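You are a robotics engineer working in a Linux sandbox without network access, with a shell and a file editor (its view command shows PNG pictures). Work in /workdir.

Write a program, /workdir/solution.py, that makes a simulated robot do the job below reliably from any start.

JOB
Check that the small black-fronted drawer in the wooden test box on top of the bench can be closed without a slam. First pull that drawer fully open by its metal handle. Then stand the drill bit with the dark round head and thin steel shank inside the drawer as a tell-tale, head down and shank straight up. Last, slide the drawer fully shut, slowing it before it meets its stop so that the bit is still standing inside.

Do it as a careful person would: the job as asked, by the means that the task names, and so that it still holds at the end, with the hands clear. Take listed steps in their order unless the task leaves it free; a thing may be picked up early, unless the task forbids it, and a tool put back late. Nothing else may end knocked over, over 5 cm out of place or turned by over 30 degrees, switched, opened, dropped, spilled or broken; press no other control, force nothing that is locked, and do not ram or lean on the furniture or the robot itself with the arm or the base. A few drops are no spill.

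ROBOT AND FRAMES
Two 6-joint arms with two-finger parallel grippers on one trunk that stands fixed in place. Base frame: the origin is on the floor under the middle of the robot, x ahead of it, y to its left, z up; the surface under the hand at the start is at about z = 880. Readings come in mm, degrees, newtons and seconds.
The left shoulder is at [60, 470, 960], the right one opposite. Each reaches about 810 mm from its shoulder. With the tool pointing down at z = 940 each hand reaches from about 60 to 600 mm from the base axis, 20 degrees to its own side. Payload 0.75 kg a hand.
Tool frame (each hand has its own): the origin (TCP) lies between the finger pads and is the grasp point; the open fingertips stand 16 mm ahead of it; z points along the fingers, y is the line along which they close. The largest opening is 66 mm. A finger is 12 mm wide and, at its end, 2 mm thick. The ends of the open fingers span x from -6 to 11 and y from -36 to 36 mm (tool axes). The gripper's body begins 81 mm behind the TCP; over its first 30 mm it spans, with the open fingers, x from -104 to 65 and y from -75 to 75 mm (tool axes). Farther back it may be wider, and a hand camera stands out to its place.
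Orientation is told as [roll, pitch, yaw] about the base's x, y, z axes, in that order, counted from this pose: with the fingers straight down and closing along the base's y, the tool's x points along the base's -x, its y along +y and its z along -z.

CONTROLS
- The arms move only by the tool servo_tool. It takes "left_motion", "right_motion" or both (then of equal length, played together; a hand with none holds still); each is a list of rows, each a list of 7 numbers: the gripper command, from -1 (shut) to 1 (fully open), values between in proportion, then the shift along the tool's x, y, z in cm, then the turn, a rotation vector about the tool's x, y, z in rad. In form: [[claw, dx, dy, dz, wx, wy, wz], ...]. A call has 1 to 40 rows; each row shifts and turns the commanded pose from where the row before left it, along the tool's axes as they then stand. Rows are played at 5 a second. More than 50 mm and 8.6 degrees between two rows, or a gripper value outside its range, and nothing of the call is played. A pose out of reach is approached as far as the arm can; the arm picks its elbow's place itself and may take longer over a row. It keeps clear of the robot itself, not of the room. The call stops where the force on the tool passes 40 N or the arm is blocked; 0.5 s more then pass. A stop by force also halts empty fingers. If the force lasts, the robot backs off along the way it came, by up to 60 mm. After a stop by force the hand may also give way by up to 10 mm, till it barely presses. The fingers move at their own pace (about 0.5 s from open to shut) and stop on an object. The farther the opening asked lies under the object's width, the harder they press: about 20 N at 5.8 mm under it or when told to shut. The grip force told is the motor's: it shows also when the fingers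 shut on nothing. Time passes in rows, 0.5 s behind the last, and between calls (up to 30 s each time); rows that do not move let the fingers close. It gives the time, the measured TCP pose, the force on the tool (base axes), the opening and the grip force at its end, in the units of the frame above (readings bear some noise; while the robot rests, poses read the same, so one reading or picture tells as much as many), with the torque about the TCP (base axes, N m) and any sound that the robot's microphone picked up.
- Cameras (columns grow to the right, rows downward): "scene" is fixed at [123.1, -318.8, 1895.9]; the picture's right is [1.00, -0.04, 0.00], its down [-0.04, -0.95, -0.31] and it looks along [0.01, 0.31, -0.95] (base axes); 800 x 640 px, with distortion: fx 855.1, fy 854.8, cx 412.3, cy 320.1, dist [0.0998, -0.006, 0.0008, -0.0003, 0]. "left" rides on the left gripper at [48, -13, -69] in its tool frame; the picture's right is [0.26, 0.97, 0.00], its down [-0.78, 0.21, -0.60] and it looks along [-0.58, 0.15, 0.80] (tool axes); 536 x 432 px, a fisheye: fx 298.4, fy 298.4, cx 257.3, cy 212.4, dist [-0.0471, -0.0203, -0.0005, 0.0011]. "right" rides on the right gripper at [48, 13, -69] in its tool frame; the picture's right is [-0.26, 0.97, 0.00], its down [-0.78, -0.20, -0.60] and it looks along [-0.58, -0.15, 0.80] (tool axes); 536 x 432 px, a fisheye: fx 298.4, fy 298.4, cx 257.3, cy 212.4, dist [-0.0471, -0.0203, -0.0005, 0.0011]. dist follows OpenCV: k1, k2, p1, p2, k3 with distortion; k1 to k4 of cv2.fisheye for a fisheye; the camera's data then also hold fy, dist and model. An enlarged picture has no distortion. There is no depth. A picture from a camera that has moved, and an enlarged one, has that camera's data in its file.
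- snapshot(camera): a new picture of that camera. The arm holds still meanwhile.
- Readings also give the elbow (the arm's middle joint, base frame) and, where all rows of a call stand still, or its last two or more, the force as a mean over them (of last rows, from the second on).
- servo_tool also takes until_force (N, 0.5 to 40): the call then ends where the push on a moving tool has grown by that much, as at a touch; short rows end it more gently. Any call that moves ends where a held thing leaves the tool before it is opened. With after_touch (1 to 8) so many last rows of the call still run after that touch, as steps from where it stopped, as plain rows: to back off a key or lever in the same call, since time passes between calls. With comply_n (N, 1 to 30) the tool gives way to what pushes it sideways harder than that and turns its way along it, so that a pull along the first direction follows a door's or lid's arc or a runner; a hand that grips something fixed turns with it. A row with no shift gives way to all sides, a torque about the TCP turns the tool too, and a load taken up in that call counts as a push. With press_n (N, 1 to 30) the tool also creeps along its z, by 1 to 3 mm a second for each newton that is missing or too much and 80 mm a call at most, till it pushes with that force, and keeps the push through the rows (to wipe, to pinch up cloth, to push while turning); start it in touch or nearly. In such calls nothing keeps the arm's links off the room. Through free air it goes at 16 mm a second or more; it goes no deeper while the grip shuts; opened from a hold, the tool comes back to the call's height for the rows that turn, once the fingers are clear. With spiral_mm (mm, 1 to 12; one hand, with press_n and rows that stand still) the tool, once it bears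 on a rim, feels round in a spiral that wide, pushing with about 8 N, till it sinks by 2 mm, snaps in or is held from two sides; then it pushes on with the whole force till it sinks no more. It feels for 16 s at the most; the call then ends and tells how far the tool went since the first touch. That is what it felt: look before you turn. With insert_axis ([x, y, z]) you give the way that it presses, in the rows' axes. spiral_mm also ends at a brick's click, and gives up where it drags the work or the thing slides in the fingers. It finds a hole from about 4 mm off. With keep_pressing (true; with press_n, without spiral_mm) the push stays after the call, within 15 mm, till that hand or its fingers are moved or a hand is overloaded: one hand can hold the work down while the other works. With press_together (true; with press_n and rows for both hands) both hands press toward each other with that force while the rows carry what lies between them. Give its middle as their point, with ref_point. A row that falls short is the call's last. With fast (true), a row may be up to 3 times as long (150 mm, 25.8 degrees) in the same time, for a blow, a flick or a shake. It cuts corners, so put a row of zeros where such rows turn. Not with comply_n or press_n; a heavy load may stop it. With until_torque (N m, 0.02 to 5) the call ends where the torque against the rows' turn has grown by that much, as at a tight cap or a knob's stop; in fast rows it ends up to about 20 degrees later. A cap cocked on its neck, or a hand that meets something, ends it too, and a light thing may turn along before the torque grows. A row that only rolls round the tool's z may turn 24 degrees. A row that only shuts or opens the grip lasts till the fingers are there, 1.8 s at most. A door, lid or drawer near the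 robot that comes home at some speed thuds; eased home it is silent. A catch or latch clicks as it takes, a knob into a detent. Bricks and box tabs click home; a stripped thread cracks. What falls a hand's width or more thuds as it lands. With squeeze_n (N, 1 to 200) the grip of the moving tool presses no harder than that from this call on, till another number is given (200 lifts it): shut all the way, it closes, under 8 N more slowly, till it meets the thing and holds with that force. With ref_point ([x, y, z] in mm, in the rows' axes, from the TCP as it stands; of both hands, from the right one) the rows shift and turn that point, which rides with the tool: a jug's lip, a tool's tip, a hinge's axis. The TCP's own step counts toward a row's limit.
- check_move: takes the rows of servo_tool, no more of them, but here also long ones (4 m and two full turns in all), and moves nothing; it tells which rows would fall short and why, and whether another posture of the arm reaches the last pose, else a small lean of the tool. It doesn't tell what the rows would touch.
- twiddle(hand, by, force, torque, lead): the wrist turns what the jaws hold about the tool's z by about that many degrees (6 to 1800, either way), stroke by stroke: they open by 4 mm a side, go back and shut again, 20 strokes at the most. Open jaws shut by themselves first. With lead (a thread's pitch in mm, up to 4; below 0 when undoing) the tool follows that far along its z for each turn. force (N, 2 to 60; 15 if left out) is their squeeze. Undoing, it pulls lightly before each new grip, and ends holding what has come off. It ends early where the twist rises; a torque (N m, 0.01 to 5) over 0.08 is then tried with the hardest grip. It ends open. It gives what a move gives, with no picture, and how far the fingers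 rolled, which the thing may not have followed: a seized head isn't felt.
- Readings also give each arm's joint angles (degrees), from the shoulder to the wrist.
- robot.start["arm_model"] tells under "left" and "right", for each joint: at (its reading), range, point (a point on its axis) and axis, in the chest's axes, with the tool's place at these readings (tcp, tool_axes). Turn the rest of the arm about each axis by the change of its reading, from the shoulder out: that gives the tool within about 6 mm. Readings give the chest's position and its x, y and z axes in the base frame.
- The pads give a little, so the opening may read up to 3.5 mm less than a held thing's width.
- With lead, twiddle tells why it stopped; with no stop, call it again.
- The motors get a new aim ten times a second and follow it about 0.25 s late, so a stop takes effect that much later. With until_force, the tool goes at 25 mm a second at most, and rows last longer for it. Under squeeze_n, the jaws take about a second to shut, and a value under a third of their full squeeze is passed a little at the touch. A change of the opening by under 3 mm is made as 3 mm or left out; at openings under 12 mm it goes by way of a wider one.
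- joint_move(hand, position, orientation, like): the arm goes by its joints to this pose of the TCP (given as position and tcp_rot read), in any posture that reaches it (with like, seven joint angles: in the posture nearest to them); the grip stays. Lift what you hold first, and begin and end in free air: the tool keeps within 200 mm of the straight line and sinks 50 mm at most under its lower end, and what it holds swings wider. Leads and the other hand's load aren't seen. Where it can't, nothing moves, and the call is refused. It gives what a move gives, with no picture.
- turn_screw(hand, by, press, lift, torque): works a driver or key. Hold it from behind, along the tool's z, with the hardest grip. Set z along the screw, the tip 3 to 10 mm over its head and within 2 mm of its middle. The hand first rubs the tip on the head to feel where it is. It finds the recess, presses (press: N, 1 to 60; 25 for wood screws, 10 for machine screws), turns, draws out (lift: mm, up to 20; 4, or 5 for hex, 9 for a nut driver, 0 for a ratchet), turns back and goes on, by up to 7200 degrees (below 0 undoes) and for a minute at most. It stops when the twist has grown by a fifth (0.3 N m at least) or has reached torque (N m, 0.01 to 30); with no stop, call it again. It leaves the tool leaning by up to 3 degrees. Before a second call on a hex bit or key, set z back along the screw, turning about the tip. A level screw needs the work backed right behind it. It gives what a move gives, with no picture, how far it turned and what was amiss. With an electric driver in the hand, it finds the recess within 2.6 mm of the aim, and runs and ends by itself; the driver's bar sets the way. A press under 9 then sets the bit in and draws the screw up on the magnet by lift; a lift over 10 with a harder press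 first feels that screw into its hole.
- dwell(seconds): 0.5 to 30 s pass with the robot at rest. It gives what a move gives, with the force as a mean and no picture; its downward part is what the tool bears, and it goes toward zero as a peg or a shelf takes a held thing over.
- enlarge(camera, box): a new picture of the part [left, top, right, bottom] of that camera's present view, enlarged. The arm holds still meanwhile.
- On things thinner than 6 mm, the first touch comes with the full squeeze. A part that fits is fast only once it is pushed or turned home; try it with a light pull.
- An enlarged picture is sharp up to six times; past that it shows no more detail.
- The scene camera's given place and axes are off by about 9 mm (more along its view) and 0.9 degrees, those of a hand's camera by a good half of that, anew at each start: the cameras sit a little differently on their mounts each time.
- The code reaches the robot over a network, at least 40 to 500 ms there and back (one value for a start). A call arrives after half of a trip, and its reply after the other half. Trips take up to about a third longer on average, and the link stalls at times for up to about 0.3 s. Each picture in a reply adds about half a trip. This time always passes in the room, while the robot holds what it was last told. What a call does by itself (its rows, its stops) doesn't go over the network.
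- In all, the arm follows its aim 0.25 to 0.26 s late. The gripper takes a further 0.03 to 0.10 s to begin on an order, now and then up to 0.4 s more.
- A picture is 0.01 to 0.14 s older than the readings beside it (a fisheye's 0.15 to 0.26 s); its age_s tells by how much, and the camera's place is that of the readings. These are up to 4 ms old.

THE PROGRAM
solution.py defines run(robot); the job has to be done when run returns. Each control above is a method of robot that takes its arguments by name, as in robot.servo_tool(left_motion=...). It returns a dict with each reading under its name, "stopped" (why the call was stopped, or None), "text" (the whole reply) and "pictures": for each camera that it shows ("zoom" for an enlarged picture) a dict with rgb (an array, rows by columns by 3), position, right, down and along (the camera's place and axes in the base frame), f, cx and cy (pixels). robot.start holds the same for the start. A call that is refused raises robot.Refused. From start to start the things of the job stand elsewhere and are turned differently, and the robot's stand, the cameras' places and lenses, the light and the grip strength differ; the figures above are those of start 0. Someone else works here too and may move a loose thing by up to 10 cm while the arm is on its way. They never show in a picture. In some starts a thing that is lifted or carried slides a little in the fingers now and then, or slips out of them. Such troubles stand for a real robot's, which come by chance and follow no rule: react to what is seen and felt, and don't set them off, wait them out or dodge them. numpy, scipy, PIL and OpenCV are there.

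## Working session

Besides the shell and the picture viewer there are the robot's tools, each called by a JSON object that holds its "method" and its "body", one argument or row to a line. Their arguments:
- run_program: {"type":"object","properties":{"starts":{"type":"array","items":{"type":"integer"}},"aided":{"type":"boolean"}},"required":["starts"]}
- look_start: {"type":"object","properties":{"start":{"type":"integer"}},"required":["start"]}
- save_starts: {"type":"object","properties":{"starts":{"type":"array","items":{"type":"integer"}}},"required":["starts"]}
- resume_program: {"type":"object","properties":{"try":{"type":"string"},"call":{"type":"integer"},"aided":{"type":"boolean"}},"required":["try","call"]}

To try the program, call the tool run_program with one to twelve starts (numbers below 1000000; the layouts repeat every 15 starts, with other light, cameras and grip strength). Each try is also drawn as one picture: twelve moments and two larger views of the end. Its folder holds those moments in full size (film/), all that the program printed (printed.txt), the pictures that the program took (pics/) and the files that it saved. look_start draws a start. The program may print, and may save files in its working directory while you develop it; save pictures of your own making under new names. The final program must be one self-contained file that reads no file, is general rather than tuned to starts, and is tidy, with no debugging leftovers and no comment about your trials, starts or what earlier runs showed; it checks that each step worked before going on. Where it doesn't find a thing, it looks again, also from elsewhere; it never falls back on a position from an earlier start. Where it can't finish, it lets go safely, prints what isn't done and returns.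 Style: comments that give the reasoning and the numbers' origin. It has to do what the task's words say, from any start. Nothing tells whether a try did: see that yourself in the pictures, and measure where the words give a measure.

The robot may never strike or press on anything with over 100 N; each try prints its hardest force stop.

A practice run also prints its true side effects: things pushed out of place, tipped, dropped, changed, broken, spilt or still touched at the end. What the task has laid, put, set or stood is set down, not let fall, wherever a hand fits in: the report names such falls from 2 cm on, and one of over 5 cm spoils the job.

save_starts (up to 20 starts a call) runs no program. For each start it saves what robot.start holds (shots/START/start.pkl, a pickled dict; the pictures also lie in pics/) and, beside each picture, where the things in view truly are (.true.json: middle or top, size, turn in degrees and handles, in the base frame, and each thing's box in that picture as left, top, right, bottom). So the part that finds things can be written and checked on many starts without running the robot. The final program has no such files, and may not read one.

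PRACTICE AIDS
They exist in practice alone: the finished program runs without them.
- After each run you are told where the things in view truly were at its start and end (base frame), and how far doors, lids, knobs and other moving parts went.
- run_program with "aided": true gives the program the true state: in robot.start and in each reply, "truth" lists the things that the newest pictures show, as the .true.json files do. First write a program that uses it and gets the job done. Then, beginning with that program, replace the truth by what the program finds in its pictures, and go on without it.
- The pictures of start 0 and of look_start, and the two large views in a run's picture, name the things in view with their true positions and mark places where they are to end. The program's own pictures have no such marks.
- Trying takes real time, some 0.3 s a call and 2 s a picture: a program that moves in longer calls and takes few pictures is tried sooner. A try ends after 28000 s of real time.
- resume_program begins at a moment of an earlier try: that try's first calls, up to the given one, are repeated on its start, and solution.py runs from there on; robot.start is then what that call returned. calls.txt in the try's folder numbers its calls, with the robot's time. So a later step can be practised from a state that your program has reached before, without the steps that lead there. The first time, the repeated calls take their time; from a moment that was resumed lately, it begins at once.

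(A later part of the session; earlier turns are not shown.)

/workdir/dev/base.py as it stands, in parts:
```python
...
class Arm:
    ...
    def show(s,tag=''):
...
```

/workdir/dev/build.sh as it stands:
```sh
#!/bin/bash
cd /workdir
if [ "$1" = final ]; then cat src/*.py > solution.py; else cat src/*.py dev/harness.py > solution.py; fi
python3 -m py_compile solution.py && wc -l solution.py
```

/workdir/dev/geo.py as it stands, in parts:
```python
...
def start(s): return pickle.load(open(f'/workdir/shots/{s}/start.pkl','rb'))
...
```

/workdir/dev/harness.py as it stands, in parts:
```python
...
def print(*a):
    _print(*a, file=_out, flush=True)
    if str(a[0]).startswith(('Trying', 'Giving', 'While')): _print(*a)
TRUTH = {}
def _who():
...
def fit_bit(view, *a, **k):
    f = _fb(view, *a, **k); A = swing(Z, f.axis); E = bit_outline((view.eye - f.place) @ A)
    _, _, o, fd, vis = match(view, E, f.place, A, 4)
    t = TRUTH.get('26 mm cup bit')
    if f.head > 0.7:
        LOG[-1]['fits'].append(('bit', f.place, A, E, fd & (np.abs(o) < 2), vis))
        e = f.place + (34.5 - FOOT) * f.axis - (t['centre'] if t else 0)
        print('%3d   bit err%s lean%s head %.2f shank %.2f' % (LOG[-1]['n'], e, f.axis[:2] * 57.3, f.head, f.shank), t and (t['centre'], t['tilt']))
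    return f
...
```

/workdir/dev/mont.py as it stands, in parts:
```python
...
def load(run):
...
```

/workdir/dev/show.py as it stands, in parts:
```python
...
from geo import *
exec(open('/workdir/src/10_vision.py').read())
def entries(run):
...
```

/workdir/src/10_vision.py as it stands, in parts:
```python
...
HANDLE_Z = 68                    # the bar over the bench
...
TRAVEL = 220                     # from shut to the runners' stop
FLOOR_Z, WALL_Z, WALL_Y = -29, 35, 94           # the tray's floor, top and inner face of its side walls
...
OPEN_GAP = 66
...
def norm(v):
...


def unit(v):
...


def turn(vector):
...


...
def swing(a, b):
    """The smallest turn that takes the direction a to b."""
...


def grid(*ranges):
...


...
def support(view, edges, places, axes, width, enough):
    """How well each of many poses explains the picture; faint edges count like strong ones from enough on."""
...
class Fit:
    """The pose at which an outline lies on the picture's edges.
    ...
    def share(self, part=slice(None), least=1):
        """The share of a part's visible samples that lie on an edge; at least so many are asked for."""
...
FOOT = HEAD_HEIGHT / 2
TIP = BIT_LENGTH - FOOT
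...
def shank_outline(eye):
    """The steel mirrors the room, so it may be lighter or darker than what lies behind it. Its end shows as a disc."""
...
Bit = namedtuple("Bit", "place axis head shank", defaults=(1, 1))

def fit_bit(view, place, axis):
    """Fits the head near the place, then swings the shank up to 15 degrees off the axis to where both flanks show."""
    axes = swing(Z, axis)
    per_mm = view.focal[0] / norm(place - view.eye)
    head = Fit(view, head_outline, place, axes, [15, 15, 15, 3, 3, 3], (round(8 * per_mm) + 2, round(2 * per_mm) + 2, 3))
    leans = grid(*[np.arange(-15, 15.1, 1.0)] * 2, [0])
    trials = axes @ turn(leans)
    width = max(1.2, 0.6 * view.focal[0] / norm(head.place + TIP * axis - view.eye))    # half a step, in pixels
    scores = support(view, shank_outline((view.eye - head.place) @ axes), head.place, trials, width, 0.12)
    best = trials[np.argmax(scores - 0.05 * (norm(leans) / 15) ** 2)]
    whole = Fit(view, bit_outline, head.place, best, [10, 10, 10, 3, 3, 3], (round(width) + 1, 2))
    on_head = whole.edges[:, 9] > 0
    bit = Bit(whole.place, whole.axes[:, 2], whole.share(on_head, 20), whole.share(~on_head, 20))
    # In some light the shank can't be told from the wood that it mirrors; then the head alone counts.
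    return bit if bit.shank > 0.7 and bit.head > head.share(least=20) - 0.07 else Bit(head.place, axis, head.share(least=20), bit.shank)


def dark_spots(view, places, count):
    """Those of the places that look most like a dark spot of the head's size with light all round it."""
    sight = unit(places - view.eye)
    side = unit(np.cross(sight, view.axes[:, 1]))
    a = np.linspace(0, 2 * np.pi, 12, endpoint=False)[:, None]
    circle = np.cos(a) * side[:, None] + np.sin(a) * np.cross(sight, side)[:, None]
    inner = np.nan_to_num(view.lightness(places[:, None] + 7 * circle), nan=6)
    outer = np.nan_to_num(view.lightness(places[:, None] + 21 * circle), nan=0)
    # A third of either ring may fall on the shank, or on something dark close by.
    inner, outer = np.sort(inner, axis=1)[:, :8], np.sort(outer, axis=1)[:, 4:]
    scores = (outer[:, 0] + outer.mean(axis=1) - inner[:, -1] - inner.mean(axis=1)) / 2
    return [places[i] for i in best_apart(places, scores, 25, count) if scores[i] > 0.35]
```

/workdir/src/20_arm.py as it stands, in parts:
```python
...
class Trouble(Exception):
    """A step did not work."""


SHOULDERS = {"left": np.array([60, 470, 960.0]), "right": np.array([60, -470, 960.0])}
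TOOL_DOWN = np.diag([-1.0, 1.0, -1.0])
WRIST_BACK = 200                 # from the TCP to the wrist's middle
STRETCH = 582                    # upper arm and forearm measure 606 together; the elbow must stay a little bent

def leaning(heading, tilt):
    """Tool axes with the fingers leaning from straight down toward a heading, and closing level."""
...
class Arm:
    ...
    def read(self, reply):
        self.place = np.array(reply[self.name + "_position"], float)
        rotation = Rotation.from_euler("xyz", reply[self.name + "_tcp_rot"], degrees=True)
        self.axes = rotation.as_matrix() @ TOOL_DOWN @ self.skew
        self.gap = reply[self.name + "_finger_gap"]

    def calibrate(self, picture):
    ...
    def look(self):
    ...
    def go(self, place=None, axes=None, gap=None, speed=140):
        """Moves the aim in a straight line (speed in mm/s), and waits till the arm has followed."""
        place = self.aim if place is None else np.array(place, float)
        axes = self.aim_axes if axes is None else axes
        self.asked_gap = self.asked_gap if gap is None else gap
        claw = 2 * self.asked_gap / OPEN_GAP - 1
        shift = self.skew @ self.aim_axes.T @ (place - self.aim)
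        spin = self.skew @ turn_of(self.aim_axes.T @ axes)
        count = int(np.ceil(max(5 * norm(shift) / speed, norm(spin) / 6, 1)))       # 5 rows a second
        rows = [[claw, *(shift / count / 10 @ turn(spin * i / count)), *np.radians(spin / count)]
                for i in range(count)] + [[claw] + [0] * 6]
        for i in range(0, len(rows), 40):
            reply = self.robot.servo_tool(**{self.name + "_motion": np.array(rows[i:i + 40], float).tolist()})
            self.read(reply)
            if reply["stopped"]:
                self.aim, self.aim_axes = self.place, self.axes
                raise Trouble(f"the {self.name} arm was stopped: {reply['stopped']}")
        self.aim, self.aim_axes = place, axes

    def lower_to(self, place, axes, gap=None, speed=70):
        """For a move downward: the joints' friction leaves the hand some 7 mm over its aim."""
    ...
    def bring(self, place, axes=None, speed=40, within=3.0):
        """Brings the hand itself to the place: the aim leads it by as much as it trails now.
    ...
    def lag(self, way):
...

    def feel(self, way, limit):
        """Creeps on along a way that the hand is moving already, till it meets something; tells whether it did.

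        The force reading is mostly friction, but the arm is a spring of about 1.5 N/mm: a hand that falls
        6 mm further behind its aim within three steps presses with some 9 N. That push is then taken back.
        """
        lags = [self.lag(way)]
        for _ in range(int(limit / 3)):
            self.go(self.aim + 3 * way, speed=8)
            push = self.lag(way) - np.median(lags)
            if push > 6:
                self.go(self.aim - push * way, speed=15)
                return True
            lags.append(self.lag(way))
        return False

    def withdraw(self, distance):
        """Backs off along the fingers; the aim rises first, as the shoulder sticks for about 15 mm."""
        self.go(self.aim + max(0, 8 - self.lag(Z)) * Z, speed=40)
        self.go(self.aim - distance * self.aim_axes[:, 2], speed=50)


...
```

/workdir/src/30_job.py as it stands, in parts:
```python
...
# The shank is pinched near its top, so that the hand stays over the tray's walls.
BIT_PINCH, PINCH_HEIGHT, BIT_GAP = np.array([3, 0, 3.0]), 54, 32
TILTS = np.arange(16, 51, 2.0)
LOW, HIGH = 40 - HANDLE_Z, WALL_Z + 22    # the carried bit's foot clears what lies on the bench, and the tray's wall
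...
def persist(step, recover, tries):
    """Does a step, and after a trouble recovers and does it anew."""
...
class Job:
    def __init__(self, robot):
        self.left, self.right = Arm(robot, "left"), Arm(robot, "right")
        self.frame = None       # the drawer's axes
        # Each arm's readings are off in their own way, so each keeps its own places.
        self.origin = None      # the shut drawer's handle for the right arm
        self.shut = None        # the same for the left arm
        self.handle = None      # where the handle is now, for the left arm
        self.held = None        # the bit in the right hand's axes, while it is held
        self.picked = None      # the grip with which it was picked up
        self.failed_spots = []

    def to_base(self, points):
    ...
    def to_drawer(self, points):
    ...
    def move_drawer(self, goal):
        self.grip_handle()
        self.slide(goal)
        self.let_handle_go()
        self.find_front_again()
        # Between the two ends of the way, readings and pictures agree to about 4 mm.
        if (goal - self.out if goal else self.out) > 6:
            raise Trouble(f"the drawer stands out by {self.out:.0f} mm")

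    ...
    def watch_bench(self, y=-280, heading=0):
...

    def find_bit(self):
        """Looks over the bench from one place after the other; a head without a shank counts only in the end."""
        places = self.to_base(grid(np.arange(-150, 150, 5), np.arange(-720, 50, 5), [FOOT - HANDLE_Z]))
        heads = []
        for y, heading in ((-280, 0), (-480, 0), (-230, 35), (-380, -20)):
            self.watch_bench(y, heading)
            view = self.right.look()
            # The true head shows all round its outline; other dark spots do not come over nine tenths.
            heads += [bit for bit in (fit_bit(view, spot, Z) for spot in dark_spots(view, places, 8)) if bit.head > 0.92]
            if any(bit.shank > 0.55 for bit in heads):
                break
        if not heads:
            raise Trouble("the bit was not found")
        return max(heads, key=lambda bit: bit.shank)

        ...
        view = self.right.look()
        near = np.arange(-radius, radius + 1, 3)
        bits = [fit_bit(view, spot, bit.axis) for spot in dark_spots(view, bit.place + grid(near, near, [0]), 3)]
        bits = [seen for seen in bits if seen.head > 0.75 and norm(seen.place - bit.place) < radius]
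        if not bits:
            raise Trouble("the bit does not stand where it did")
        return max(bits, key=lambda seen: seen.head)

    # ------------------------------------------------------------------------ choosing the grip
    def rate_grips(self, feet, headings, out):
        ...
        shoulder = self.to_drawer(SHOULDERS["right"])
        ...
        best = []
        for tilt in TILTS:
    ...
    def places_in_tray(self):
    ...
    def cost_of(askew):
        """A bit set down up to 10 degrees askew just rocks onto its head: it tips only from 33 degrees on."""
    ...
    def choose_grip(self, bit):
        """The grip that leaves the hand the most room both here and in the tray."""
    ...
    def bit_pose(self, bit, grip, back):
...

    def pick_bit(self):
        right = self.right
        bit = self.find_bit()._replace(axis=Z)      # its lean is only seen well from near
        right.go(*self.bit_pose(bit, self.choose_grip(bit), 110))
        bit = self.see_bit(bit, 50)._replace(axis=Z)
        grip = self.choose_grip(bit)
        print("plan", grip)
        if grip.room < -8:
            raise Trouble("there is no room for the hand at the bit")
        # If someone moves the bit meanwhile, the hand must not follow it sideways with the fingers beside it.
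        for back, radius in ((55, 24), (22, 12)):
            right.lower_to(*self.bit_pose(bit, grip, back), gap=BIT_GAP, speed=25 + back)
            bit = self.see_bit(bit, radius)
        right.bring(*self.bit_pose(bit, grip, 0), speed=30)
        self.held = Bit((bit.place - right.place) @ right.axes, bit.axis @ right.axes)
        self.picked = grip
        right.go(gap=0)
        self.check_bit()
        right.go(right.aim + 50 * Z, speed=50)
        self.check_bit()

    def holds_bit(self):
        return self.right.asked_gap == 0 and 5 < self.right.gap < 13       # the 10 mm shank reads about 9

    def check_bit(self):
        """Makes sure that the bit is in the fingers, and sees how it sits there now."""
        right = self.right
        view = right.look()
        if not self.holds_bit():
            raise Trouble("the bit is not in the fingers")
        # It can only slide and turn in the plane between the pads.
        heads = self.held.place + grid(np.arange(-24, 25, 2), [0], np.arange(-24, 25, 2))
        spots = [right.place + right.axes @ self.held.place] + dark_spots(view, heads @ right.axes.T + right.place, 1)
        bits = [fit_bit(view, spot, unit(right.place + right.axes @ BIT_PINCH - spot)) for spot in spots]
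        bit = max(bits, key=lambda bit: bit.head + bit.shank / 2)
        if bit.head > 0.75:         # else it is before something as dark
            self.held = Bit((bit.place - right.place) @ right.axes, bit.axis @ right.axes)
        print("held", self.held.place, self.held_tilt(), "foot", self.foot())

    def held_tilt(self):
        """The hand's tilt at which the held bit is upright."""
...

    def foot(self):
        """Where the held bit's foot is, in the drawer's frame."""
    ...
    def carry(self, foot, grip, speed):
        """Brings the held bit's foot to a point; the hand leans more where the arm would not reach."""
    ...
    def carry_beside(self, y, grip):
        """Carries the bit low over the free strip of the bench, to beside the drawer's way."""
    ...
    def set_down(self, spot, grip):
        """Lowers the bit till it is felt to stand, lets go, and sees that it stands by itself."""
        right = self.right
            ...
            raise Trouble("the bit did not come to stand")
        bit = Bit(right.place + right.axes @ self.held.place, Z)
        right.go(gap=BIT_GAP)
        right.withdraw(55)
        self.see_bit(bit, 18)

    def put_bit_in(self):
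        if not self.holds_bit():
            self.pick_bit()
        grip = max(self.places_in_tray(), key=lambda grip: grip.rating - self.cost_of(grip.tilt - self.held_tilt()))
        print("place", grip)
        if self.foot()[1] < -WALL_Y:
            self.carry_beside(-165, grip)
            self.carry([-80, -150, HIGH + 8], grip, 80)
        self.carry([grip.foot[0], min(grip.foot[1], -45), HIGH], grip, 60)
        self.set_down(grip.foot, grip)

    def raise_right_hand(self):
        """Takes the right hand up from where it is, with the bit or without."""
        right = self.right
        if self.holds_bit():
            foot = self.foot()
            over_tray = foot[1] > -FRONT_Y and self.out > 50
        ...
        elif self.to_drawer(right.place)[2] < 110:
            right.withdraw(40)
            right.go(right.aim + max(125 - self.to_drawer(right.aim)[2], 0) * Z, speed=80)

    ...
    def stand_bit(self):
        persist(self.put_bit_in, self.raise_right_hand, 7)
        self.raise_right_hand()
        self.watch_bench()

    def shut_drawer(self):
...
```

```bash
cd /workdir; python3 - <<'E'
p='src/10_vision.py';s=open(p).read()
a=s.index("def fit_bit");b=s.index("def dark_spots")
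s=s[:a]+'''def fit_head(view, place, axis):
    per_mm = view.focal[0] / norm(place - view.eye)
    reaches = (round(8 * per_mm) + 2, round(2 * per_mm) + 2, 3)
    head = Fit(view, head_outline, place, swing(Z, axis), [15, 15, 15, 3, 3, 3], reaches)
    return Bit(head.place, axis, head.share(least=20), 0)


def fit_whole(view, place, axes, reach):
    whole = Fit(view, bit_outline, place, axes, [10, 10, 10, 3, 3, 3], (round(reach) + 1, 2))
    on_head = whole.edges[:, 9] > 0
    return Bit(whole.place, whole.axes[:, 2], whole.share(on_head, 20), whole.share(~on_head, 20))


def fit_bit(view, place, axis):
    """Fits the head near the place, then swings the shank up to 15 degrees off the axis to where both flanks show."""
    head, axes = fit_head(view, place, axis), swing(Z, axis)
    leans = grid(*[np.arange(-15, 15.1, 1.0)] * 2, [0])
    trials = axes @ turn(leans)
    width = max(1.2, 0.6 * view.focal[0] / norm(head.place + TIP * axis - view.eye))    # half a step, in pixels
    scores = support(view, shank_outline((view.eye - head.place) @ axes), head.place, trials, width, 0.12)
    bit = fit_whole(view, head.place, trials[np.argmax(scores - 0.05 * (norm(leans) / 15) ** 2)], width)
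    # In some light the shank can't be told from the wood that it mirrors; then the head alone counts.
    return bit if bit.shank > 0.7 and bit.head > head.head - 0.07 else head._replace(shank=min(bit.shank, 0.7))


def likeness(bit):
    """Above 1 for the true bit: its head shows all round, or, beside something as dark, the shank makes up for that."""
    return bit.head + 0.4 * bit.shank


'''+s[b:]
open(p,'w').write(s)

p='src/20_arm.py';s=open(p).read()
a=s.index("    def feel(");b=s.index("    def withdraw")
s=s[:a]+'''    def feel(self, way, limit):
        """Creeps on along a way that the hand is moving already, till it meets something; tells whether it did.

        The force reading is mostly friction, but the arm is a spring of about 1.5 N/mm: a hand that falls
        6 mm further behind its aim than it was presses with some 9 N. That push is then taken back.
        """
        lags = [self.lag(way)] * 2
        for _ in range(int(limit / 2.5)):
            try:
                self.go(self.aim + 2.5 * way, speed=8)
            except Stopped:
                return True
            push = self.lag(way) - np.median(lags)
            # Where the arm is stiffer, the reading nears the robot's own limit of 40 N sooner.
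            if push > 6 or (push > 3.5 and self.force > 32):
                self.go(self.aim - push * way, speed=15)
                return True
            lags.append(self.lag(way))
        return False

'''+s[b:]
s=s.replace('''    """A step did not work."""

''','''    """A step did not work."""


class Stopped(Trouble):
    """The robot ended a move by itself."""

''')
s=s.replace('raise Trouble(f"the {self.name} arm was stopped: {reply[\'stopped\']}")','raise Stopped(reply["stopped"])')
s=s.replace('''        self.gap = reply[self.name + "_finger_gap"]
''','''        self.gap, self.force = reply[self.name + "_finger_gap"], norm(reply[self.name + "_contact_force"])
''')
open(p,'w').write(s)

p='src/30_job.py';s=open(p).read()
s=s.replace("BIT_PINCH, PINCH_HEIGHT, BIT_GAP = np.array([3, 0, 3.0]), 54, 32","BIT_PINCH, PINCH_HEIGHT, BIT_GAP = np.array([2, 0, 7.0]), 52, 32")
s=s.replace("""        # Between the two ends of the way, readings and pictures agree to about 4 mm.
        if (goal - self.out if goal else self.out) > 6:""","""        # Pictures of the shut drawer agree to about 1.5 mm; over its whole way the arm's errors change by up to 5 mm.
        if self.out < TRAVEL - 9 if goal else self.out > 3.5:""")
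a=s.index("    def find_bit(");b=s.index("    # ------------------------------------------------------------------------ choosing the grip")
s=s[:a]+'''    def bits_on(self, view, places):
        """What looks like the bit on those of the places that lie near enough to be seen well."""
        places = places[norm(places - view.eye) < 370]
        return [fit_bit(view, spot, Z) for spot in dark_spots(view, places, 8)]

    def look_into_tray(self):
        """The left hand reaches over the tray best. What it sees is given in the right arm's terms."""
        left = self.left
        waiting = left.aim, left.aim_axes
        left.go(left.aim + 60 * Z)
        left.go(self.shut + self.frame @ [-85, 55, 125], self.frame @ leaning(-90, 15), gap=OPEN_GAP)
        floor = grid(np.arange(-170, 50, 4), np.arange(-WALL_Y, WALL_Y, 4), [FLOOR_Z + FOOT])
        bits = self.bits_on(left.look(), floor @ self.frame.T + self.shut)
        left.go(waiting[0] + 60 * Z, waiting[1])
        left.go(waiting[0])
        return [bit._replace(place=bit.place + self.origin - self.shut) for bit in bits]

    def find_bit(self):
        """Looks over the bench from one place after the other, and into the tray if the bit has been over it."""
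        bench = self.to_base(grid(np.arange(-150, 150, 5), np.arange(-720, 50, 5), [FOOT - HANDLE_Z]))

        def rating(bit):
            return likeness(bit) - 0.15 * sum(norm(bit.place - place) < 25 for place in self.letdowns)

        bits = []
        for number, (y, heading) in enumerate(((-280, 0), (-480, 0), (-230, 35), (-380, -20))):
            self.watch_bench(y, heading)
            bits += self.bits_on(self.right.look(), bench)
            if number == 0 and self.was_over_tray:
                bits += self.look_into_tray()
            best = max(bits, key=rating, default=None)
            if best and rating(best) > 1.27:
                break
        if not best or likeness(best) < 1:
            raise Trouble("the bit was not found")
        return best

    def see_bit(self, bit, radius):
        """Finds the bit again near where it was."""
        view = self.right.look()
        near = np.arange(-radius, radius + 1, 3)
        spots = [bit.place] + dark_spots(view, bit.place + grid(near, near, [0]), 3)
        bits = [seen for seen in (fit_bit(view, spot, bit.axis) for spot in spots) if norm(seen.place - bit.place) < radius]
        best = max(bits, key=likeness, default=None)
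        if not best or likeness(best) < 0.85:
            self.letdowns.append(bit.place)
            raise Trouble("the bit is not where it was seen")
        return best

'''+s[b:]
s=s.replace("""        self.failed_spots = []
""","""        self.pivot = None       # the point of the hand's at which its shank is pinched
        self.was_over_tray = False
        self.letdowns = []      # where a closer look did not show the bit
        self.failed_spots = []  # where it could not be set down
""")
a=s.index("    def pick_bit(");b=s.index("    def held_tilt(")
s=s[:a]+'''    def pick_bit(self):
        right = self.right
        bit = self.find_bit()._replace(axis=Z)      # its lean is only seen well from near
        right.go(*self.bit_pose(bit, self.choose_grip(bit), 110))
        bit = self.see_bit(bit, 50)._replace(axis=Z)
        grip = self.choose_grip(bit)
        print("plan", grip)
        if grip.room < -14:
            raise Trouble("there is no room for the hand at the bit")
        # If someone moves the bit meanwhile, the hand must not follow it sideways with the fingers beside it.
        for back, radius in ((55, 24), (22, 12)):
            right.lower_to(*self.bit_pose(bit, grip, back), gap=BIT_GAP, speed=25 + back)
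            bit = self.see_bit(bit, radius)
        right.bring(*self.bit_pose(bit, grip, 0), speed=30)
        bit = self.see_bit(bit, 9)._replace(axis=bit.axis)
        if norm(self.bit_pose(bit, grip, 0)[0] - right.place) > 3.5:
            right.bring(*self.bit_pose(bit, grip, 0), speed=20)
        self.held = Bit((bit.place - right.place) @ right.axes, bit.axis @ right.axes)
        self.picked, self.pivot = grip, None
        right.go(gap=0)
        self.check_bit()
        self.origin = self.origin + (self.foot()[2] - grip.foot[2]) * Z     # the best measure of heights so far
        right.go(right.aim + 45 * Z, speed=50)
        self.check_bit()

    def holds_bit(self):
        return self.right.asked_gap == 0 and 4 < self.right.gap < 13       # the 10 mm shank reads 6 to 9

    def check_bit(self):
        """Makes sure that the bit is in the fingers, and sees how it sits there now.

        The fingers hide much of the shank, but that runs from the head to where it is pinched.
        """
        right = self.right
        view = right.look()
        if not self.holds_bit():
            raise Trouble("the bit is not in the fingers")
        # It can only slide and turn in the plane between the pads.
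        heads = self.held.place + grid(np.arange(-24, 25, 2), [0], np.arange(-24, 25, 2))
        spots = [right.place + right.axes @ self.held.place] + dark_spots(view, heads @ right.axes.T + right.place, 1)
        best = max((fit_head(view, spot, right.axes @ self.held.axis) for spot in spots), key=likeness)
        head = (best.place - right.place) @ right.axes
        if best.head < 0.75 or abs(head[1]) > 8:        # it is before something as dark, or behind the tray's wall
            head = self.held.place
        if self.pivot is None:
            self.pivot = head + (PINCH_HEIGHT - FOOT) * self.held.axis
        self.held = Bit(head, unit(self.pivot - head))
        print("held", self.held.place, "%.1f" % self.held_tilt(), "foot", self.foot(), "share %.2f" % best.head, TRUTH and TRUTH['26 mm cup bit']['centre'], TRUTH and TRUTH['26 mm cup bit']['tilt'])

'''+s[b:]
a=s.index("        bit = Bit(right.place + right.axes @ self.held.place, Z)");b=s.index("    def raise_right_hand")
s=s[:a]+'''        right.go(gap=BIT_GAP)
        right.withdraw(45)

    def put_bit_in(self):
        if not self.holds_bit():
            self.pick_bit()
        grip = max(self.places_in_tray(), key=lambda grip: grip.rating - self.cost_of(grip.tilt - self.held_tilt()))
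        print("place", grip)
        if self.foot()[1] < -WALL_Y:
            self.carry_beside(-165, grip)
            self.carry([-80, -150, HIGH + 8], grip, 80)
        self.was_over_tray = True
        self.carry([grip.foot[0], min(grip.foot[1], -45), HIGH], grip, 60)
        self.set_down(grip.foot, grip)
        self.raise_right_hand()
        self.watch_bench()
        if not any(likeness(bit) > 0.95 for bit in self.look_into_tray()):
            raise Trouble("the bit is not seen standing in the drawer")

'''+s[b:]
s=s.replace('''"""Lowers the bit till it is felt to stand, lets go, and sees that it stands by itself."""''','''"""Lowers the bit till it is felt to stand, and lets go."""''')
s=s.replace("""        persist(self.put_bit_in, self.raise_right_hand, 7)
        self.raise_right_hand()
        self.watch_bench()
""","""        persist(self.put_bit_in, self.raise_right_hand, 4)
""")
s=s.replace("""            right.withdraw(40)
            right.go(right.aim + max(125 - self.to_drawer(right.aim)[2], 0) * Z, speed=80)""","""            right.withdraw(35)
            right.go(right.aim + max(115 - self.to_drawer(right.aim)[2], 0) * Z, speed=80)""")
s=s.replace('print("plan", grip)','print("plan r%.1f %s h%d t%d room%.1f" % grip)').replace('print("place", grip)','print("place r%.1f %s h%d t%d room%.1f" % grip)')
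open(p,'w').write(s)
p='dev/harness.py';s=open(p).read()
s=s.replace("    if f.head > 0.7:","    if likeness(f) > 0.85:")
s=s.replace("_print(*a)\n","_print(str(a[0])[:130])\n")
open(p,'w').write(s)
E
python3 - <<'E'
import pickle
S=pickle.load(open('/workdir/shots/0/start.pkl','rb'))
m=S['arm_model']['right']
print({k:(v if k!='joints' else '') for k,v in m.items()} if isinstance(m,dict) else m)
for j in m.get('joints',[]): print(j)
E
dev/build.sh
```

```text
{'at': [59.78, 10.06, 0.0, 70.22, -0.07, 100.31, 59.71], 'range': [[-175.0, 175.0], [-104.0, 70.0], [0.0, 0.0], [2.0, 178.0], [-175.0, 175.0], [-105.0, 126.0], [-175.0, 175.0]], 'point': [[60.0, -470.0, -48.1], [60.0, -470.0, 0.0], [60.0, -470.0, 0.0], [115.9, -374.0, 285.0], [215.1, -203.7, 318.8], [264.7, -118.5, 335.6], [264.3, -119.5, 230.9]], 'axis': [[0.0, 0.0, 1.0], [-0.8641, 0.5033, 0.0], [0.0, 0.0, 0.0], [-0.8641, 0.5033, 0.0], [0.4961, 0.8517, 0.1689], [-0.864, 0.5035, -0.0012], [-0.0041, -0.0095, -0.9999]], 'slides': [False, False, False, False, False, False, False], 'tcp': [264.0, -120.4, 135.9], 'tool_axes': [[-1.0, -0.0002, 0.0033], [-0.0003, 1.0, -0.0095], [-0.0033, -0.0095, -0.9999]]}
1057 solution.py
```

{"method": "run_program", "body": {
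  "starts": [1,2,6,8],
  "aided": true
}}

```text
start 1: the program ran to its end; ended at 174 s after 118 calls; force stops 0; side effects: none; picture: runs/013_start1/film.png
truly, at the start (base frame, mm): test drawer middle [523.0, 160.0, 937.0], slid to 0.0 (shut 0.0, open 220.0); 26 mm cup bit middle [261.0, -328.0, 914.0], turned 126.0 degrees; runner tester switch middle [397.0, -40.0, 978.0], turned to -0.0 degrees (shut 0.0, open 90.0); runner tester zero button middle [403.0, -40.0, 920.0], slid to -0.0 (shut 0.0, open 5.0); white divider middle [370.0, 692.0, 887.0], turned 180.0 degrees; branding press ram middle [469.0, -310.0, 1043.0], slid to -0.0 (shut 0.0, open 44.0); grooved carcass middle [370.0, 502.0, 927.0], turned 180.0 degrees; cable hole sample middle [570.0, 702.0, 890.0], turned 180.0 degrees; cable sleeve middle [540.0, 592.0, 894.0], turned -180.0 degrees; blank plaque middle [289.0, -442.0, 889.0], turned -90.0 degrees; branding press lever middle [473.0, -365.0, 1280.0], turned to -0.0 degrees (shut 0.0, open 80.0); die heater switch middle [347.0, -465.0, 928.0], turned to -0.0 degrees (shut 0.0, open 90.0); dowels drawer middle [444.0, 94.0, 716.0], slid to 0.0 (shut 0.0, open 336.0); mortised block middle [590.0, 482.0, 899.0], turned 180.0 degrees
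truly, at the end (base frame, mm): test drawer middle [523.0, 160.0, 937.0], slid to -0.0 (shut 0.0, open 220.0); 26 mm cup bit middle [488.0, 131.0, 953.0], turned -137.0 degrees; runner tester switch middle [397.0, -40.0, 978.0], turned to -0.0 degrees (shut 0.0, open 90.0); runner tester zero button middle [403.0, -40.0, 920.0], slid to -0.0 (shut 0.0, open 5.0); dowels drawer middle [444.0, 94.0, 716.0], slid to 0.0 (shut 0.0, open 336.0); branding press ram middle [469.0, -310.0, 1043.0], slid to -0.0 (shut 0.0, open 44.0); grooved carcass middle [370.0, 502.0, 927.0], turned 180.0 degrees; blank plaque middle [289.0, -442.0, 889.0], turned -90.0 degrees; die heater switch middle [347.0, -465.0, 928.0], turned to -0.0 degrees (shut 0.0, open 90.0); branding press lever middle [473.0, -365.0, 1280.0], turned to -0.0 degrees (shut 0.0, open 80.0)
truly, parts that move: test drawer slides from 0 (shut) to 220 (open) mm: 0 at the start, 0 to 220 on the way, -0 at the end; runner tester switch turns from 0 (shut) to 90 (open) degrees: -0 at the start, -0 to -0 on the way, -0 at the end; runner tester zero button slides from 0 (shut) to 5 (open) mm: -0 at the start, -0 to -0 on the way, -0 at the end; branding press ram slides from 0 (shut) to 44 (open) mm: -0 at the start, -0 to -0 on the way, -0 at the end; branding press lever turns from 0 (shut) to 80 (open) degrees: -0 at the start, -0 to -0 on the way, -0 at the end; die heater switch turns from 0 (shut) to 90 (open) degrees: -0 at the start, -0 to -0 on the way, -0 at the end; dowels drawer slides from 0 (shut) to 336 (open) mm: 0 at the start, 0 to 0 on the way, 0 at the end; screws drawer slides from 0 (shut) to 336 (open) mm: 0 at the start, 0 to 0 on the way, 0 at the end

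start 2: the program ran to its end; ended at 183 s after 123 calls; force stops 0; side effects: none; picture: runs/013_start2/film.png
truly, at the start (base frame, mm): test drawer middle [623.0, 160.0, 937.0], slid to 0.0 (shut 0.0, open 220.0); 26 mm cup bit middle [481.0, -5.0, 914.0], turned -17.0 degrees; runner tester switch middle [497.0, -40.0, 978.0], turned to -0.0 degrees (shut 0.0, open 90.0); runner tester zero button middle [503.0, -40.0, 920.0], slid to -0.0 (shut 0.0, open 5.0); blank plaque middle [389.0, -209.0, 889.0], turned -90.0 degrees; grooved carcass middle [470.0, 502.0, 927.0], turned 180.0 degrees; dowels drawer middle [544.0, 94.0, 716.0], slid to 0.0 (shut 0.0, open 336.0)
truly, at the end (base frame, mm): test drawer middle [623.0, 160.0, 937.0], slid to -0.0 (shut 0.0, open 220.0); 26 mm cup bit middle [570.0, 131.0, 953.0], turned 76.0 degrees; runner tester switch middle [497.0, -40.0, 978.0], turned to -0.0 degrees (shut 0.0, open 90.0); runner tester zero button middle [503.0, -40.0, 920.0], slid to -0.0 (shut 0.0, open 5.0); blank plaque middle [389.0, -209.0, 889.0], turned -90.0 degrees; dowels drawer middle [544.0, 94.0, 716.0], slid to 0.0 (shut 0.0, open 336.0); branding press ram middle [569.0, -310.0, 1043.0], slid to -0.0 (shut 0.0, open 44.0); grooved carcass middle [470.0, 502.0, 927.0], turned 180.0 degrees; die heater switch middle [447.0, -465.0, 928.0], turned to -0.0 degrees (shut 0.0, open 90.0); branding press lever middle [573.0, -365.0, 1280.0], turned to -0.0 degrees (shut 0.0, open 80.0)
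truly, parts that move: test drawer slides from 0 (shut) to 220 (open) mm: 0 at the start, 0 to 220 on the way, -0 at the end; runner tester switch turns from 0 (shut) to 90 (open) degrees: -0 at the start, -0 to -0 on the way, -0 at the end; runner tester zero button slides from 0 (shut) to 5 (open) mm: -0 at the start, -0 to -0 on the way, -0 at the end; dowels drawer slides from 0 (shut) to 336 (open) mm: 0 at the start, 0 to 0 on the way, 0 at the end; die heater switch turns from 0 (shut) to 90 (open) degrees: -0 at the start, -0 to -0 on the way, -0 at the end; branding press ram slides from 0 (shut) to 44 (open) mm: -0 at the start, -0 to -0 on the way, -0 at the end; branding press lever turns from 0 (shut) to 80 (open) degrees: -0 at the start, -0 to -0 on the way, -0 at the end; thickness gauge ram slides from 0 (shut) to 45 (open) mm: 0 at the start, 0 to 0 on the way, 0 at the end

start 6: the program ran to its end; ended at 185 s after 105 calls; force stops 0; side effects: cup bit tipped; cup bit was dropped, not set down; 26 mm cup bit was let fall 5 cm into its place; picture: runs/013_start6/film.png
truly, at the start (base frame, mm): test drawer middle [523.0, 160.0, 937.0], slid to 0.0 (shut 0.0, open 220.0); 26 mm cup bit middle [359.0, -197.0, 914.0], turned 110.0 degrees; runner tester switch middle [397.0, -40.0, 978.0], turned to -0.0 degrees (shut 0.0, open 90.0); runner tester zero button middle [403.0, -40.0, 920.0], slid to -0.0 (shut 0.0, open 5.0); grooved carcass middle [370.0, 502.0, 927.0], turned 180.0 degrees; branding press ram middle [469.0, -310.0, 1043.0], slid to -0.0 (shut 0.0, open 44.0); dowels drawer middle [444.0, 94.0, 716.0], slid to 0.0 (shut 0.0, open 336.0)
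truly, at the end (base frame, mm): test drawer middle [303.0, 160.0, 937.0], slid to 220.0 (shut 0.0, open 220.0); 26 mm cup bit middle [296.0, -143.0, 890.0], turned -60.0 degrees; test drawer tray top [319.0, 160.0, 919.0], turned -90.0 degrees; runner tester switch middle [397.0, -40.0, 978.0], turned to -0.0 degrees (shut 0.0, open 90.0); branding press ram middle [469.0, -310.0, 1043.0], slid to -0.0 (shut 0.0, open 44.0); runner tester zero button middle [403.0, -40.0, 920.0], slid to -0.0 (shut 0.0, open 5.0); die heater switch middle [347.0, -465.0, 928.0], turned to -0.0 degrees (shut 0.0, open 90.0); blank plaque middle [289.0, -480.0, 889.0], turned -90.0 degrees; branding press lever middle [473.0, -365.0, 1280.0], turned to -0.0 degrees (shut 0.0, open 80.0); grooved carcass middle [370.0, 502.0, 927.0], turned 180.0 degrees
truly, parts that move: test drawer slides from 0 (shut) to 220 (open) mm: 0 at the start, 0 to 220 on the way, 220 at the end; runner tester switch turns from 0 (shut) to 90 (open) degrees: -0 at the start, -0 to -0 on the way, -0 at the end; runner tester zero button slides from 0 (shut) to 5 (open) mm: -0 at the start, -0 to -0 on the way, -0 at the end; branding press ram slides from 0 (shut) to 44 (open) mm: -0 at the start, -0 to -0 on the way, -0 at the end; dowels drawer slides from 0 (shut) to 336 (open) mm: 0 at the start, 0 to 0 on the way, 0 at the end; die heater switch turns from 0 (shut) to 90 (open) degrees: -0 at the start, -0 to -0 on the way, -0 at the end; branding press lever turns from 0 (shut) to 80 (open) degrees: -0 at the start, -0 to -0 on the way, -0 at the end; screws drawer slides from 0 (shut) to 336 (open) mm: 0 at the start, 0 to 0 on the way, 0 at the end
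Trying again: the bit is not where it was seen.
Trying again: the bit is not where it was seen.
Trying again: stopped in row 5 (right hand): the held thing left the tool; the commanded pose is now the measured one.
Giving up: the bit was not found. Not done: the bit does not stand in the drawer; the drawer is not shut on the bit.

start 8: the program ran to its end; ended at 123 s after 72 calls; force stops 0; side effects: none; picture: runs/013_start8/film.png
truly, at the start (base frame, mm): test drawer middle [523.0, 160.0, 937.0], slid to 0.0 (shut 0.0, open 220.0); 26 mm cup bit middle [401.0, -183.0, 914.0], turned 46.0 degrees; runner tester switch middle [397.0, -40.0, 978.0], turned to -0.0 degrees (shut 0.0, open 90.0); runner tester zero button middle [403.0, -40.0, 920.0], slid to -0.0 (shut 0.0, open 5.0); grooved carcass middle [370.0, 502.0, 927.0], turned 180.0 degrees; branding press ram middle [469.0, -310.0, 1043.0], slid to -0.0 (shut 0.0, open 44.0); blank plaque middle [289.0, -326.0, 889.0], turned -90.0 degrees; dowels drawer middle [444.0, 94.0, 716.0], slid to 0.0 (shut 0.0, open 336.0); die heater switch middle [347.0, -465.0, 928.0], turned to -0.0 degrees (shut 0.0, open 90.0)
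truly, at the end (base frame, mm): test drawer middle [303.0, 160.0, 937.0], slid to 220.0 (shut 0.0, open 220.0); 26 mm cup bit middle [401.0, -183.0, 914.0], turned 46.0 degrees; test drawer tray top [319.0, 160.0, 919.0], turned -90.0 degrees; blank plaque middle [289.0, -326.0, 889.0], turned -90.0 degrees; runner tester switch middle [397.0, -40.0, 978.0], turned to -0.0 degrees (shut 0.0, open 90.0); branding press ram middle [469.0, -310.0, 1043.0], slid to -0.0 (shut 0.0, open 44.0); runner tester zero button middle [403.0, -40.0, 920.0], slid to -0.0 (shut 0.0, open 5.0); die heater switch middle [347.0, -465.0, 928.0], turned to -0.0 degrees (shut 0.0, open 90.0); branding press lever middle [473.0, -365.0, 1280.0], turned to -0.0 degrees (shut 0.0, open 80.0); grooved carcass middle [370.0, 502.0, 927.0], turned 180.0 degrees
truly, parts that move: test drawer slides from 0 (shut) to 220 (open) mm: 0 at the start, 0 to 220 on the way, 220 at the end; runner tester switch turns from 0 (shut) to 90 (open) degrees: -0 at the start, -0 to -0 on the way, -0 at the end; runner tester zero button slides from 0 (shut) to 5 (open) mm: -0 at the start, -0 to -0 on the way, -0 at the end; branding press ram slides from 0 (shut) to 44 (open) mm: -0 at the start, -0 to -0 on the way, -0 at the end; dowels drawer slides from 0 (shut) to 336 (open) mm: 0 at the start, 0 to 0 on the way, 0 at the end; die heater switch turns from 0 (shut) to 90 (open) degrees: -0 at the start, -0 to -0 on the way, -0 at the end; branding press lever turns from 0 (shut) to 80 (open) degrees: -0 at the start, -0 to -0 on the way, -0 at the end; thickness gauge ram slides from 0 (shut) to 45 (open) mm: 0 at the start, 0 to 0 on the way, 0 at the end
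Trying again: the bit was not found.
Trying again: the bit was not found.
Trying again: the bit was not found.
Giving up: the bit was not found. Not done: the bit does not stand in the drawer; the drawer is not shut on the bit.
```

```bash
cd /workdir; echo S6; sed -n '/ 3[6-9] R watch/,$p' runs/013_start6/trace.txt | grep "held\|bit err\|plan\|Trying\|R pick_bit\|R bring\|carry\|!!" | cut -c1-135 | head -36; echo S8; grep "bit err\|trued right" runs/013_start8/trace.txt | cut -c1-120 | head -5; echo S1; grep "held\|R pick_bit\|R bring" runs/013_start1/trace.txt | cut -c1-120; echo S2;  grep "held\|R pick_bit\|R bring\|plan" runs/013_start2/trace.txt | cut -c1-120
```

```text
S6
S8
      trued right err[10.9 -5.6 -2.7] skew[-2.8 -3.3 -2.5]
 12   bit err[ 30.1 -10.   -4.2] lean[ 0.1 -1.1] head 0.91 shank 0.83 ([401.0, -183.0, 914.0], 0)
 46   bit err[10.  -3.6  7.2] lean[ 3.7 -3.5] head 0.62 shank 0.86 ([401.0, -183.0, 914.0], 0)
 54   bit err[11.2 -3.8  6.9] lean[ 4.5 -2.8] head 0.59 shank 0.88 ([401.0, -183.0, 914.0], 0)
 62   bit err[ 8.4 -2.8  8.8] lean[ 3.4 -2.9] head 0.62 shank 0.79 ([401.0, -183.0, 914.0], 0)
S1
 38 R pick_bit<put_bit_in      t71 p[ 209.1 -320.2 1010. ] lag[ 1.6 -2.1  0. ] r0.3 F[0 9 5] g65.9
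 44 R bring<pick_bit           t78 p[ 270.3 -320.8  939.3] lag[ 0.3 -2.6 -3.6] r1.1 F[-3  0  7] g31.9
 46 R bring<pick_bit           t79 p[ 268.6 -321.3  937.7] lag[-1.2 -3.2 -0.9] r0.6 F[ 7  6 -1] g31.9
 47 R bring<pick_bit           t80 p[ 266.2 -323.4  938.2] lag[ 0.1 -1.9  1.5] r0.3 F[ 8  8 -4] g31.9
 48 R bring<pick_bit           t81 p[ 265.1 -323.9  937.8] lag[ 2.5 -0.1  4.3] r0.4 F[  0   0 -10] g31.9
 49 R pick_bit<put_bit_in      t82 p[ 264.9 -324.3  938.1] lag[2.7 0.3 4. ] r0.7 F[ 2  2 -1] g8.7
held [24.9 -0.1 41.9] 35.9 foot [ -98.9 -492.5  -69.4] share 1.00 [260.0, -331.0, 915.0] 1
 51 R pick_bit<put_bit_in      t84 p[ 264.7 -323.4  981.8] lag[ 2.9 -0.6  5.3] r0.7 F[  1   2 -10] g8.7
held [33.  -0.4 58.1] 33.2 foot [ -97.6 -491.8  -42.4] share 1.00 [259.0, -329.0, 941.0] 1
held [36.6 -0.6 64.2] 32.9 foot [ -73.7 -166.5  -32.4] share 1.00 [293.0, 0.0, 963.0] 6
held [36.5 -0.6 63.6] 33.2 foot [ -81.4 -152.5   66.5] share 1.00 [282.0, 12.0, 1061.0] 5
held [36.5 -0.5 63.6] 33.2 foot [-96.6 -46.4  59.3] share 1.00 [269.0, 113.0, 1053.0] 10
held [36.5 -0.5 63.5] 33.2 foot [-96.6 -36.9  13.7] share 1.00 [269.0, 125.0, 1008.0] 7
held [36.5 -0.5 63.5] 33.2 foot [-96.6 -34.3 -11.9] share 1.00 [269.0, 129.0, 982.0] 5
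held [39.4 -0.7 61.8] 36.0 foot [-97.4 -35.7 -40.1] share 1.00 [269.0, 130.0, 954.0] 2
S2
 19 R pick_bit<hold_bit_aside  t35 p[ 405.7   -3.6 1004.2] lag[ 4.4  2.9 -3.5] r0.3 F[ -9 -16  -2] g65.9
plan r-5.6 [  22.3 -167.1  -68. ] h-5 t50 room-1.3
 25 R bring<pick_bit           t43 p[478.1  -2.5 933. ] lag[ 3.2  0.3 -5. ] r0.4 F[-11 -20   0] g32.0
 27 R pick_bit<hold_bit_aside  t45 p[479.   -0.7 933.3] lag[ 2.3 -1.5 -5.3] r0.5 F[-10 -21   1] g8.6
held [37.8 -1.8 34.2] 49.9 foot [  19.4 -170.4  -74.7] share 0.94 [482.0, -3.0, 915.0] 1
 29 R pick_bit<hold_bit_aside  t47 p[478.6  -1.1 955.6] lag[ 2.7 -1.1 17.4] r1.8 F[-1 -2 -6] g9.0
held [37.8 -1.6 33.8] 50.4 foot [  17.8 -172.5  -45.4] share 0.97 [481.0, -5.0, 937.0] 3
held [37.9 -1.5 33.2] 51.0 foot [ -61.1 -172.5  -42.9] share 1.00 [403.0, -5.0, 940.0] 3
held [37.9 -1.5 33.4] 50.9 foot [ -71.9 -258.3  -34.9] share 1.00 [393.0, -94.0, 945.0] 2
held [38.5 -1.5 35.6] 49.2 foot [ -75.2 -162.9  -25.6] share 0.88 [386.0, 2.0, 956.0] 7
held [38.2 -1.1 33.2] 51.3 foot [ -82.6 -150.4   52.9] share 1.00 [381.0, 16.0, 1032.0] 8
held [38.2 -1.1 32.9] 51.6 foot [-112.4  -46.4   62.5] share 1.00 [351.0, 118.0, 1041.0] 4
held [38.2 -1.1 32.9] 51.6 foot [-112.7  -34.    18.6] share 1.00 [351.0, 131.0, 998.0] 6
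held [38.3 -1.1 32.8] 51.7 foot [-112.3  -33.    -8. ] share 1.00 [351.0, 133.0, 971.0] 7
held [38.3 -1.1 32.8] 51.7 foot [-112.8  -30.3  -25.5] share 0.09 [350.0, 135.0, 955.0] 7
```

```bash
cd /workdir; grep "held\|bit err\|plan\|Trying\|R pick_bit\|R bring\|carry\|!!" runs/013_start6/trace.txt | cut -c1-125 | tail -n +3 | head -34;  sed -n '/^ 49 R/,/^ 57/p' runs/013_start1/trace.txt | grep " R " | cut -c1-125; sed -n '/^ 6[2-9] R/,/withdraw/p' runs/013_start1/trace.txt | grep " R " | cut -c1-125 | tail -12
```

```text
 12   bit err[15.4 -0.8 -7.4] lean[ 0.2 -0.6] head 0.79 shank 0.93 ([359.0, -197.0, 914.0], 0)
 12   bit err[ 17.3 -19.7   5.9] lean[0. 0.] head 0.64 shank 0.55 ([359.0, -197.0, 914.0], 0)
 14   bit err[ 9.9 -3.6 -7. ] lean[0.8 1.5] head 0.82 shank 0.93 ([359.0, -197.0, 914.0], 0)
 41   bit err[13.8 -5.1 -5.3] lean[-1.4  1.6] head 0.81 shank 0.93 ([359.0, -197.0, 914.0], 0)
 41   bit err[-137.6  252.8    7.3] lean[0. 0.] head 0.75 shank 0.45 ([359.0, -197.0, 914.0], 0)
 43   bit err[  9.5   5.1 -10.4] lean[0. 0.] head 1.00 shank 0.40 ([359.0, -197.0, 914.0], 0)
 45   bit err[14.7 -0.1 -6. ] lean[-0.1 -0.6] head 0.79 shank 0.95 ([359.0, -197.0, 914.0], 0)
 47   bit err[ 8.8 -3.8 -6.1] lean[0.4 1.5] head 0.85 shank 0.95 ([359.0, -197.0, 914.0], 0)
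 48 R pick_bit<put_bit_in      t87 p[ 318.8 -243.2 1032.9] lag[ 1.4  1.9 -7.4] r1.4 F[ 0  2 10] g66.0
 49   bit err[ 8.   6.7 -8.2] lean[2.1 0.9] head 1.00 shank 0.93 ([359.0, -197.0, 914.0], 0)
plan r9.8 [  -2.9 -349.4  -68. ] h70 t26 room13.4
 51   bit err[ 3.2  3.2 -0.1] lean[ 0.4 -1.2] head 0.76 shank 0.90 ([359.0, -197.0, 914.0], 0)
Trying again: the bit is not where it was seen.
 58   bit err[12.3 -4.9 -3.8] lean[-0.4  0.8] head 0.88 shank 0.93 ([359.0, -197.0, 914.0], 0)
 60   bit err[ 8.7  4.5 -9.1] lean[0. 0.] head 0.96 shank 0.30 ([359.0, -197.0, 914.0], 0)
 62   bit err[15.7 -1.6 -8. ] lean[ 0.1 -0.7] head 0.79 shank 0.93 ([359.0, -197.0, 914.0], 0)
 64   bit err[11.2 -4.  -8.4] lean[1.4 1.4] head 0.85 shank 0.93 ([359.0, -197.0, 914.0], 0)
 64   bit err[ 45.2 -12.6  -1.7] lean[0. 0.] head 0.62 shank 0.70 ([359.0, -197.0, 914.0], 0)
 65 R pick_bit<put_bit_in      t118 p[ 322.5 -243.5 1033.8] lag[ 1.6  1.4 -6.1] r1.5 F[-2  0  6] g66.0
 66   bit err[ 7.   6.  -7.9] lean[1.9 1. ] head 1.00 shank 0.98 ([359.0, -197.0, 914.0], 0)
plan r9.6 [  -3.9 -350.1  -68. ] h70 t26 room12.9
 68   bit err[ 2.9  3.3 -0.2] lean[ 0.4 -1.2] head 0.76 shank 0.98 ([359.0, -197.0, 914.0], 0)
Trying again: the bit is not where it was seen.
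 75   bit err[15.6 -6.5 -6.1] lean[1.  0.3] head 0.81 shank 0.90 ([359.0, -197.0, 914.0], 0)
 77   bit err[  9.6   5.4 -10.5] lean[0. 0.] head 1.00 shank 0.40 ([359.0, -197.0, 914.0], 0)
 79   bit err[15.9 -1.7 -8. ] lean[ 0.2 -0.8] head 0.82 shank 0.93 ([359.0, -197.0, 914.0], 0)
 79   bit err[ 21.1 -21.8   1.4] lean[0. 0.] head 0.64 shank 0.57 ([359.0, -197.0, 914.0], 0)
 81   bit err[11.8 -4.2 -8.6] lean[1.6 1.6] head 0.79 shank 0.90 ([359.0, -197.0, 914.0], 0)
 82 R pick_bit<put_bit_in      t150 p[ 326.4 -238.3 1029.7] lag[ 1.   0.2 -6.1] r1.7 F[0 2 8] g66.0
 83   bit err[ 5.9  4.5 -5.7] lean[ 0.6 -0.1] head 1.00 shank 0.98 ([359.0, -197.0, 914.0], 0)
plan r9.4 [  -4.3 -351.1  -68. ] h70 t26 room12.4
 85   bit err[ 2.9  3.1 -0.2] lean[ 0.4 -1.1] head 0.73 shank 0.95 ([359.0, -197.0, 914.0], 0)
 85   bit err[  6.8  21.2 -22.1] lean[0. 0.] head 0.61 shank 0.67 ([359.0, -197.0, 914.0], 0)
 87   bit err[3.  0.9 0.1] lean[ 0.3 -1.4] head 0.64 shank 0.95 ([359.0, -197.0, 914.0], 0)
 49 R pick_bit<put_bit_in      t82 p[ 264.9 -324.3  938.1] lag[2.7 0.3 4. ] r0.7 F[ 2  2 -1] g8.7
 51 R pick_bit<put_bit_in      t84 p[ 264.7 -323.4  981.8] lag[ 2.9 -0.6  5.3] r0.7 F[  1   2 -10] g8.7
 53 R carry<carry_beside       t90 p[291.7  -0.6 998.7] lag[ 2.3  1.2 -2.1] r0.3 F[-10 -12  -4] g8.7
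 55 R carry<put_bit_in         t93 p[ 283.9   13.7 1097.1] lag[-0.2  1.6 -0.4] r0.3 F[ -7 -14 -10] g8.7
 57 R carry<put_bit_in         t95 p[ 269.2  113.1 1089.5] lag[-0.4  0.5 -1.9] r0.4 F[ -9 -24 -12] g8.7
 68 R feel<set_down            t107 p[ 269.1  131.2 1001.4] lag[-0.3  0.5 -2.3] r0.4 F[5 8 4] g8.7
 69 R feel<set_down            t108 p[269.1 131.5 999.3] lag[-0.3  0.2 -2.7] r0.3 F[3 8 5] g8.7
 70 R feel<set_down            t109 p[269.1 131.5 996.9] lag[-0.3  0.2 -2.8] r0.3 F[4 8 5] g8.7
 71 R feel<set_down            t110 p[269.2 131.7 994.4] lag[-0.4 -0.  -2.8] r0.3 F[3 8 6] g8.7
 72 R feel<set_down            t112 p[269.  131.5 991.8] lag[-0.2  0.2 -2.7] r0.3 F[4 7 5] g8.7
 73 R feel<set_down            t113 p[268.8 132.2 990.8] lag[-0.  -0.5 -4.2] r0.1 F[ 6 14  9] g8.7
 74 R feel<set_down            t114 p[268.9 133.7 990.5] lag[-0.1 -2.  -6.4] r0.4 F[ 7 16 11] g8.7
 75 R feel<set_down            t115 p[268.6 133.8 990.4] lag[ 0.2 -2.1 -8.8] r0.7 F[ 8 19 12] g8.7
 76 R feel<set_down            t116 p[268.6 133.9 990.4] lag[  0.2  -2.2 -11.3] r0.8 F[ 6 15 13] g8.7
 77 R feel<set_down            t118 p[268.4 133.3 990.6] lag[ 0.4 -1.6 -4.2] r0.6 F[-2 -6  0] g8.7
 79 R set_down<put_bit_in      t119 p[268.3 131.8 989.7] lag[ 0.5 -0.1 -3.3] r0.2 F[-2 -8 -1] g31.7
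 80 R withdraw<set_down        t120 p[267.9 130.5 996.6] lag[0.9 1.2 1.1] r0.5 F[ -8 -20  -7] g31.7
```

```bash
cd /workdir; grep -n "R watch" runs/013_start8/trace.txt | head -8 | cut -c1-40; python3 - <<'E'
import sys; sys.path.insert(0,'/workdir/dev')
from show import *
print([(e['n'],e['who'][:8]) for e in entries('13.6') if e['hand']=='right'])
E
```

```text
11:  7 R watch_bench<find_bit     t17 p[
12:  9 R watch_bench<find_bit     t20 p[
13: 11 R watch_bench<find_bit     t24 p[
15: 13 R watch_bench<find_bit     t27 p[
46: 41 R watch_bench<find_bit     t73 p[
47: 43 R watch_bench<find_bit     t76 p[
48: 45 R watch_bench<find_bit     t80 p[
50: 47 R watch_bench<find_bit     t84 p[
[(6, 'take_bea'), (8, 'find_bit'), (10, 'find_bit'), (12, 'find_bit'), (14, 'find_bit'), (41, 'find_bit'), (43, 'find_bit'), (45, 'find_bit'), (47, 'find_bit'), (49, 'see_bit<'), (51, 'see_bit<'), (53, 'see_bit<'), (58, 'find_bit'), (60, 'find_bit'), (62, 'find_bit'), (64, 'find_bit'), (66, 'see_bit<'), (68, 'see_bit<'), (70, 'see_bit<'), (75, 'find_bit'), (77, 'find_bit'), (79, 'find_bit'), (81, 'find_bit'), (83, 'see_bit<'), (85, 'see_bit<'), (87, 'see_bit<'), (89, 'see_bit<'), (91, 'check_bi'), (93, 'check_bi'), (99, 'find_bit'), (101, 'find_bit'), (103, 'find_bit'), (105, 'find_bit')]
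```

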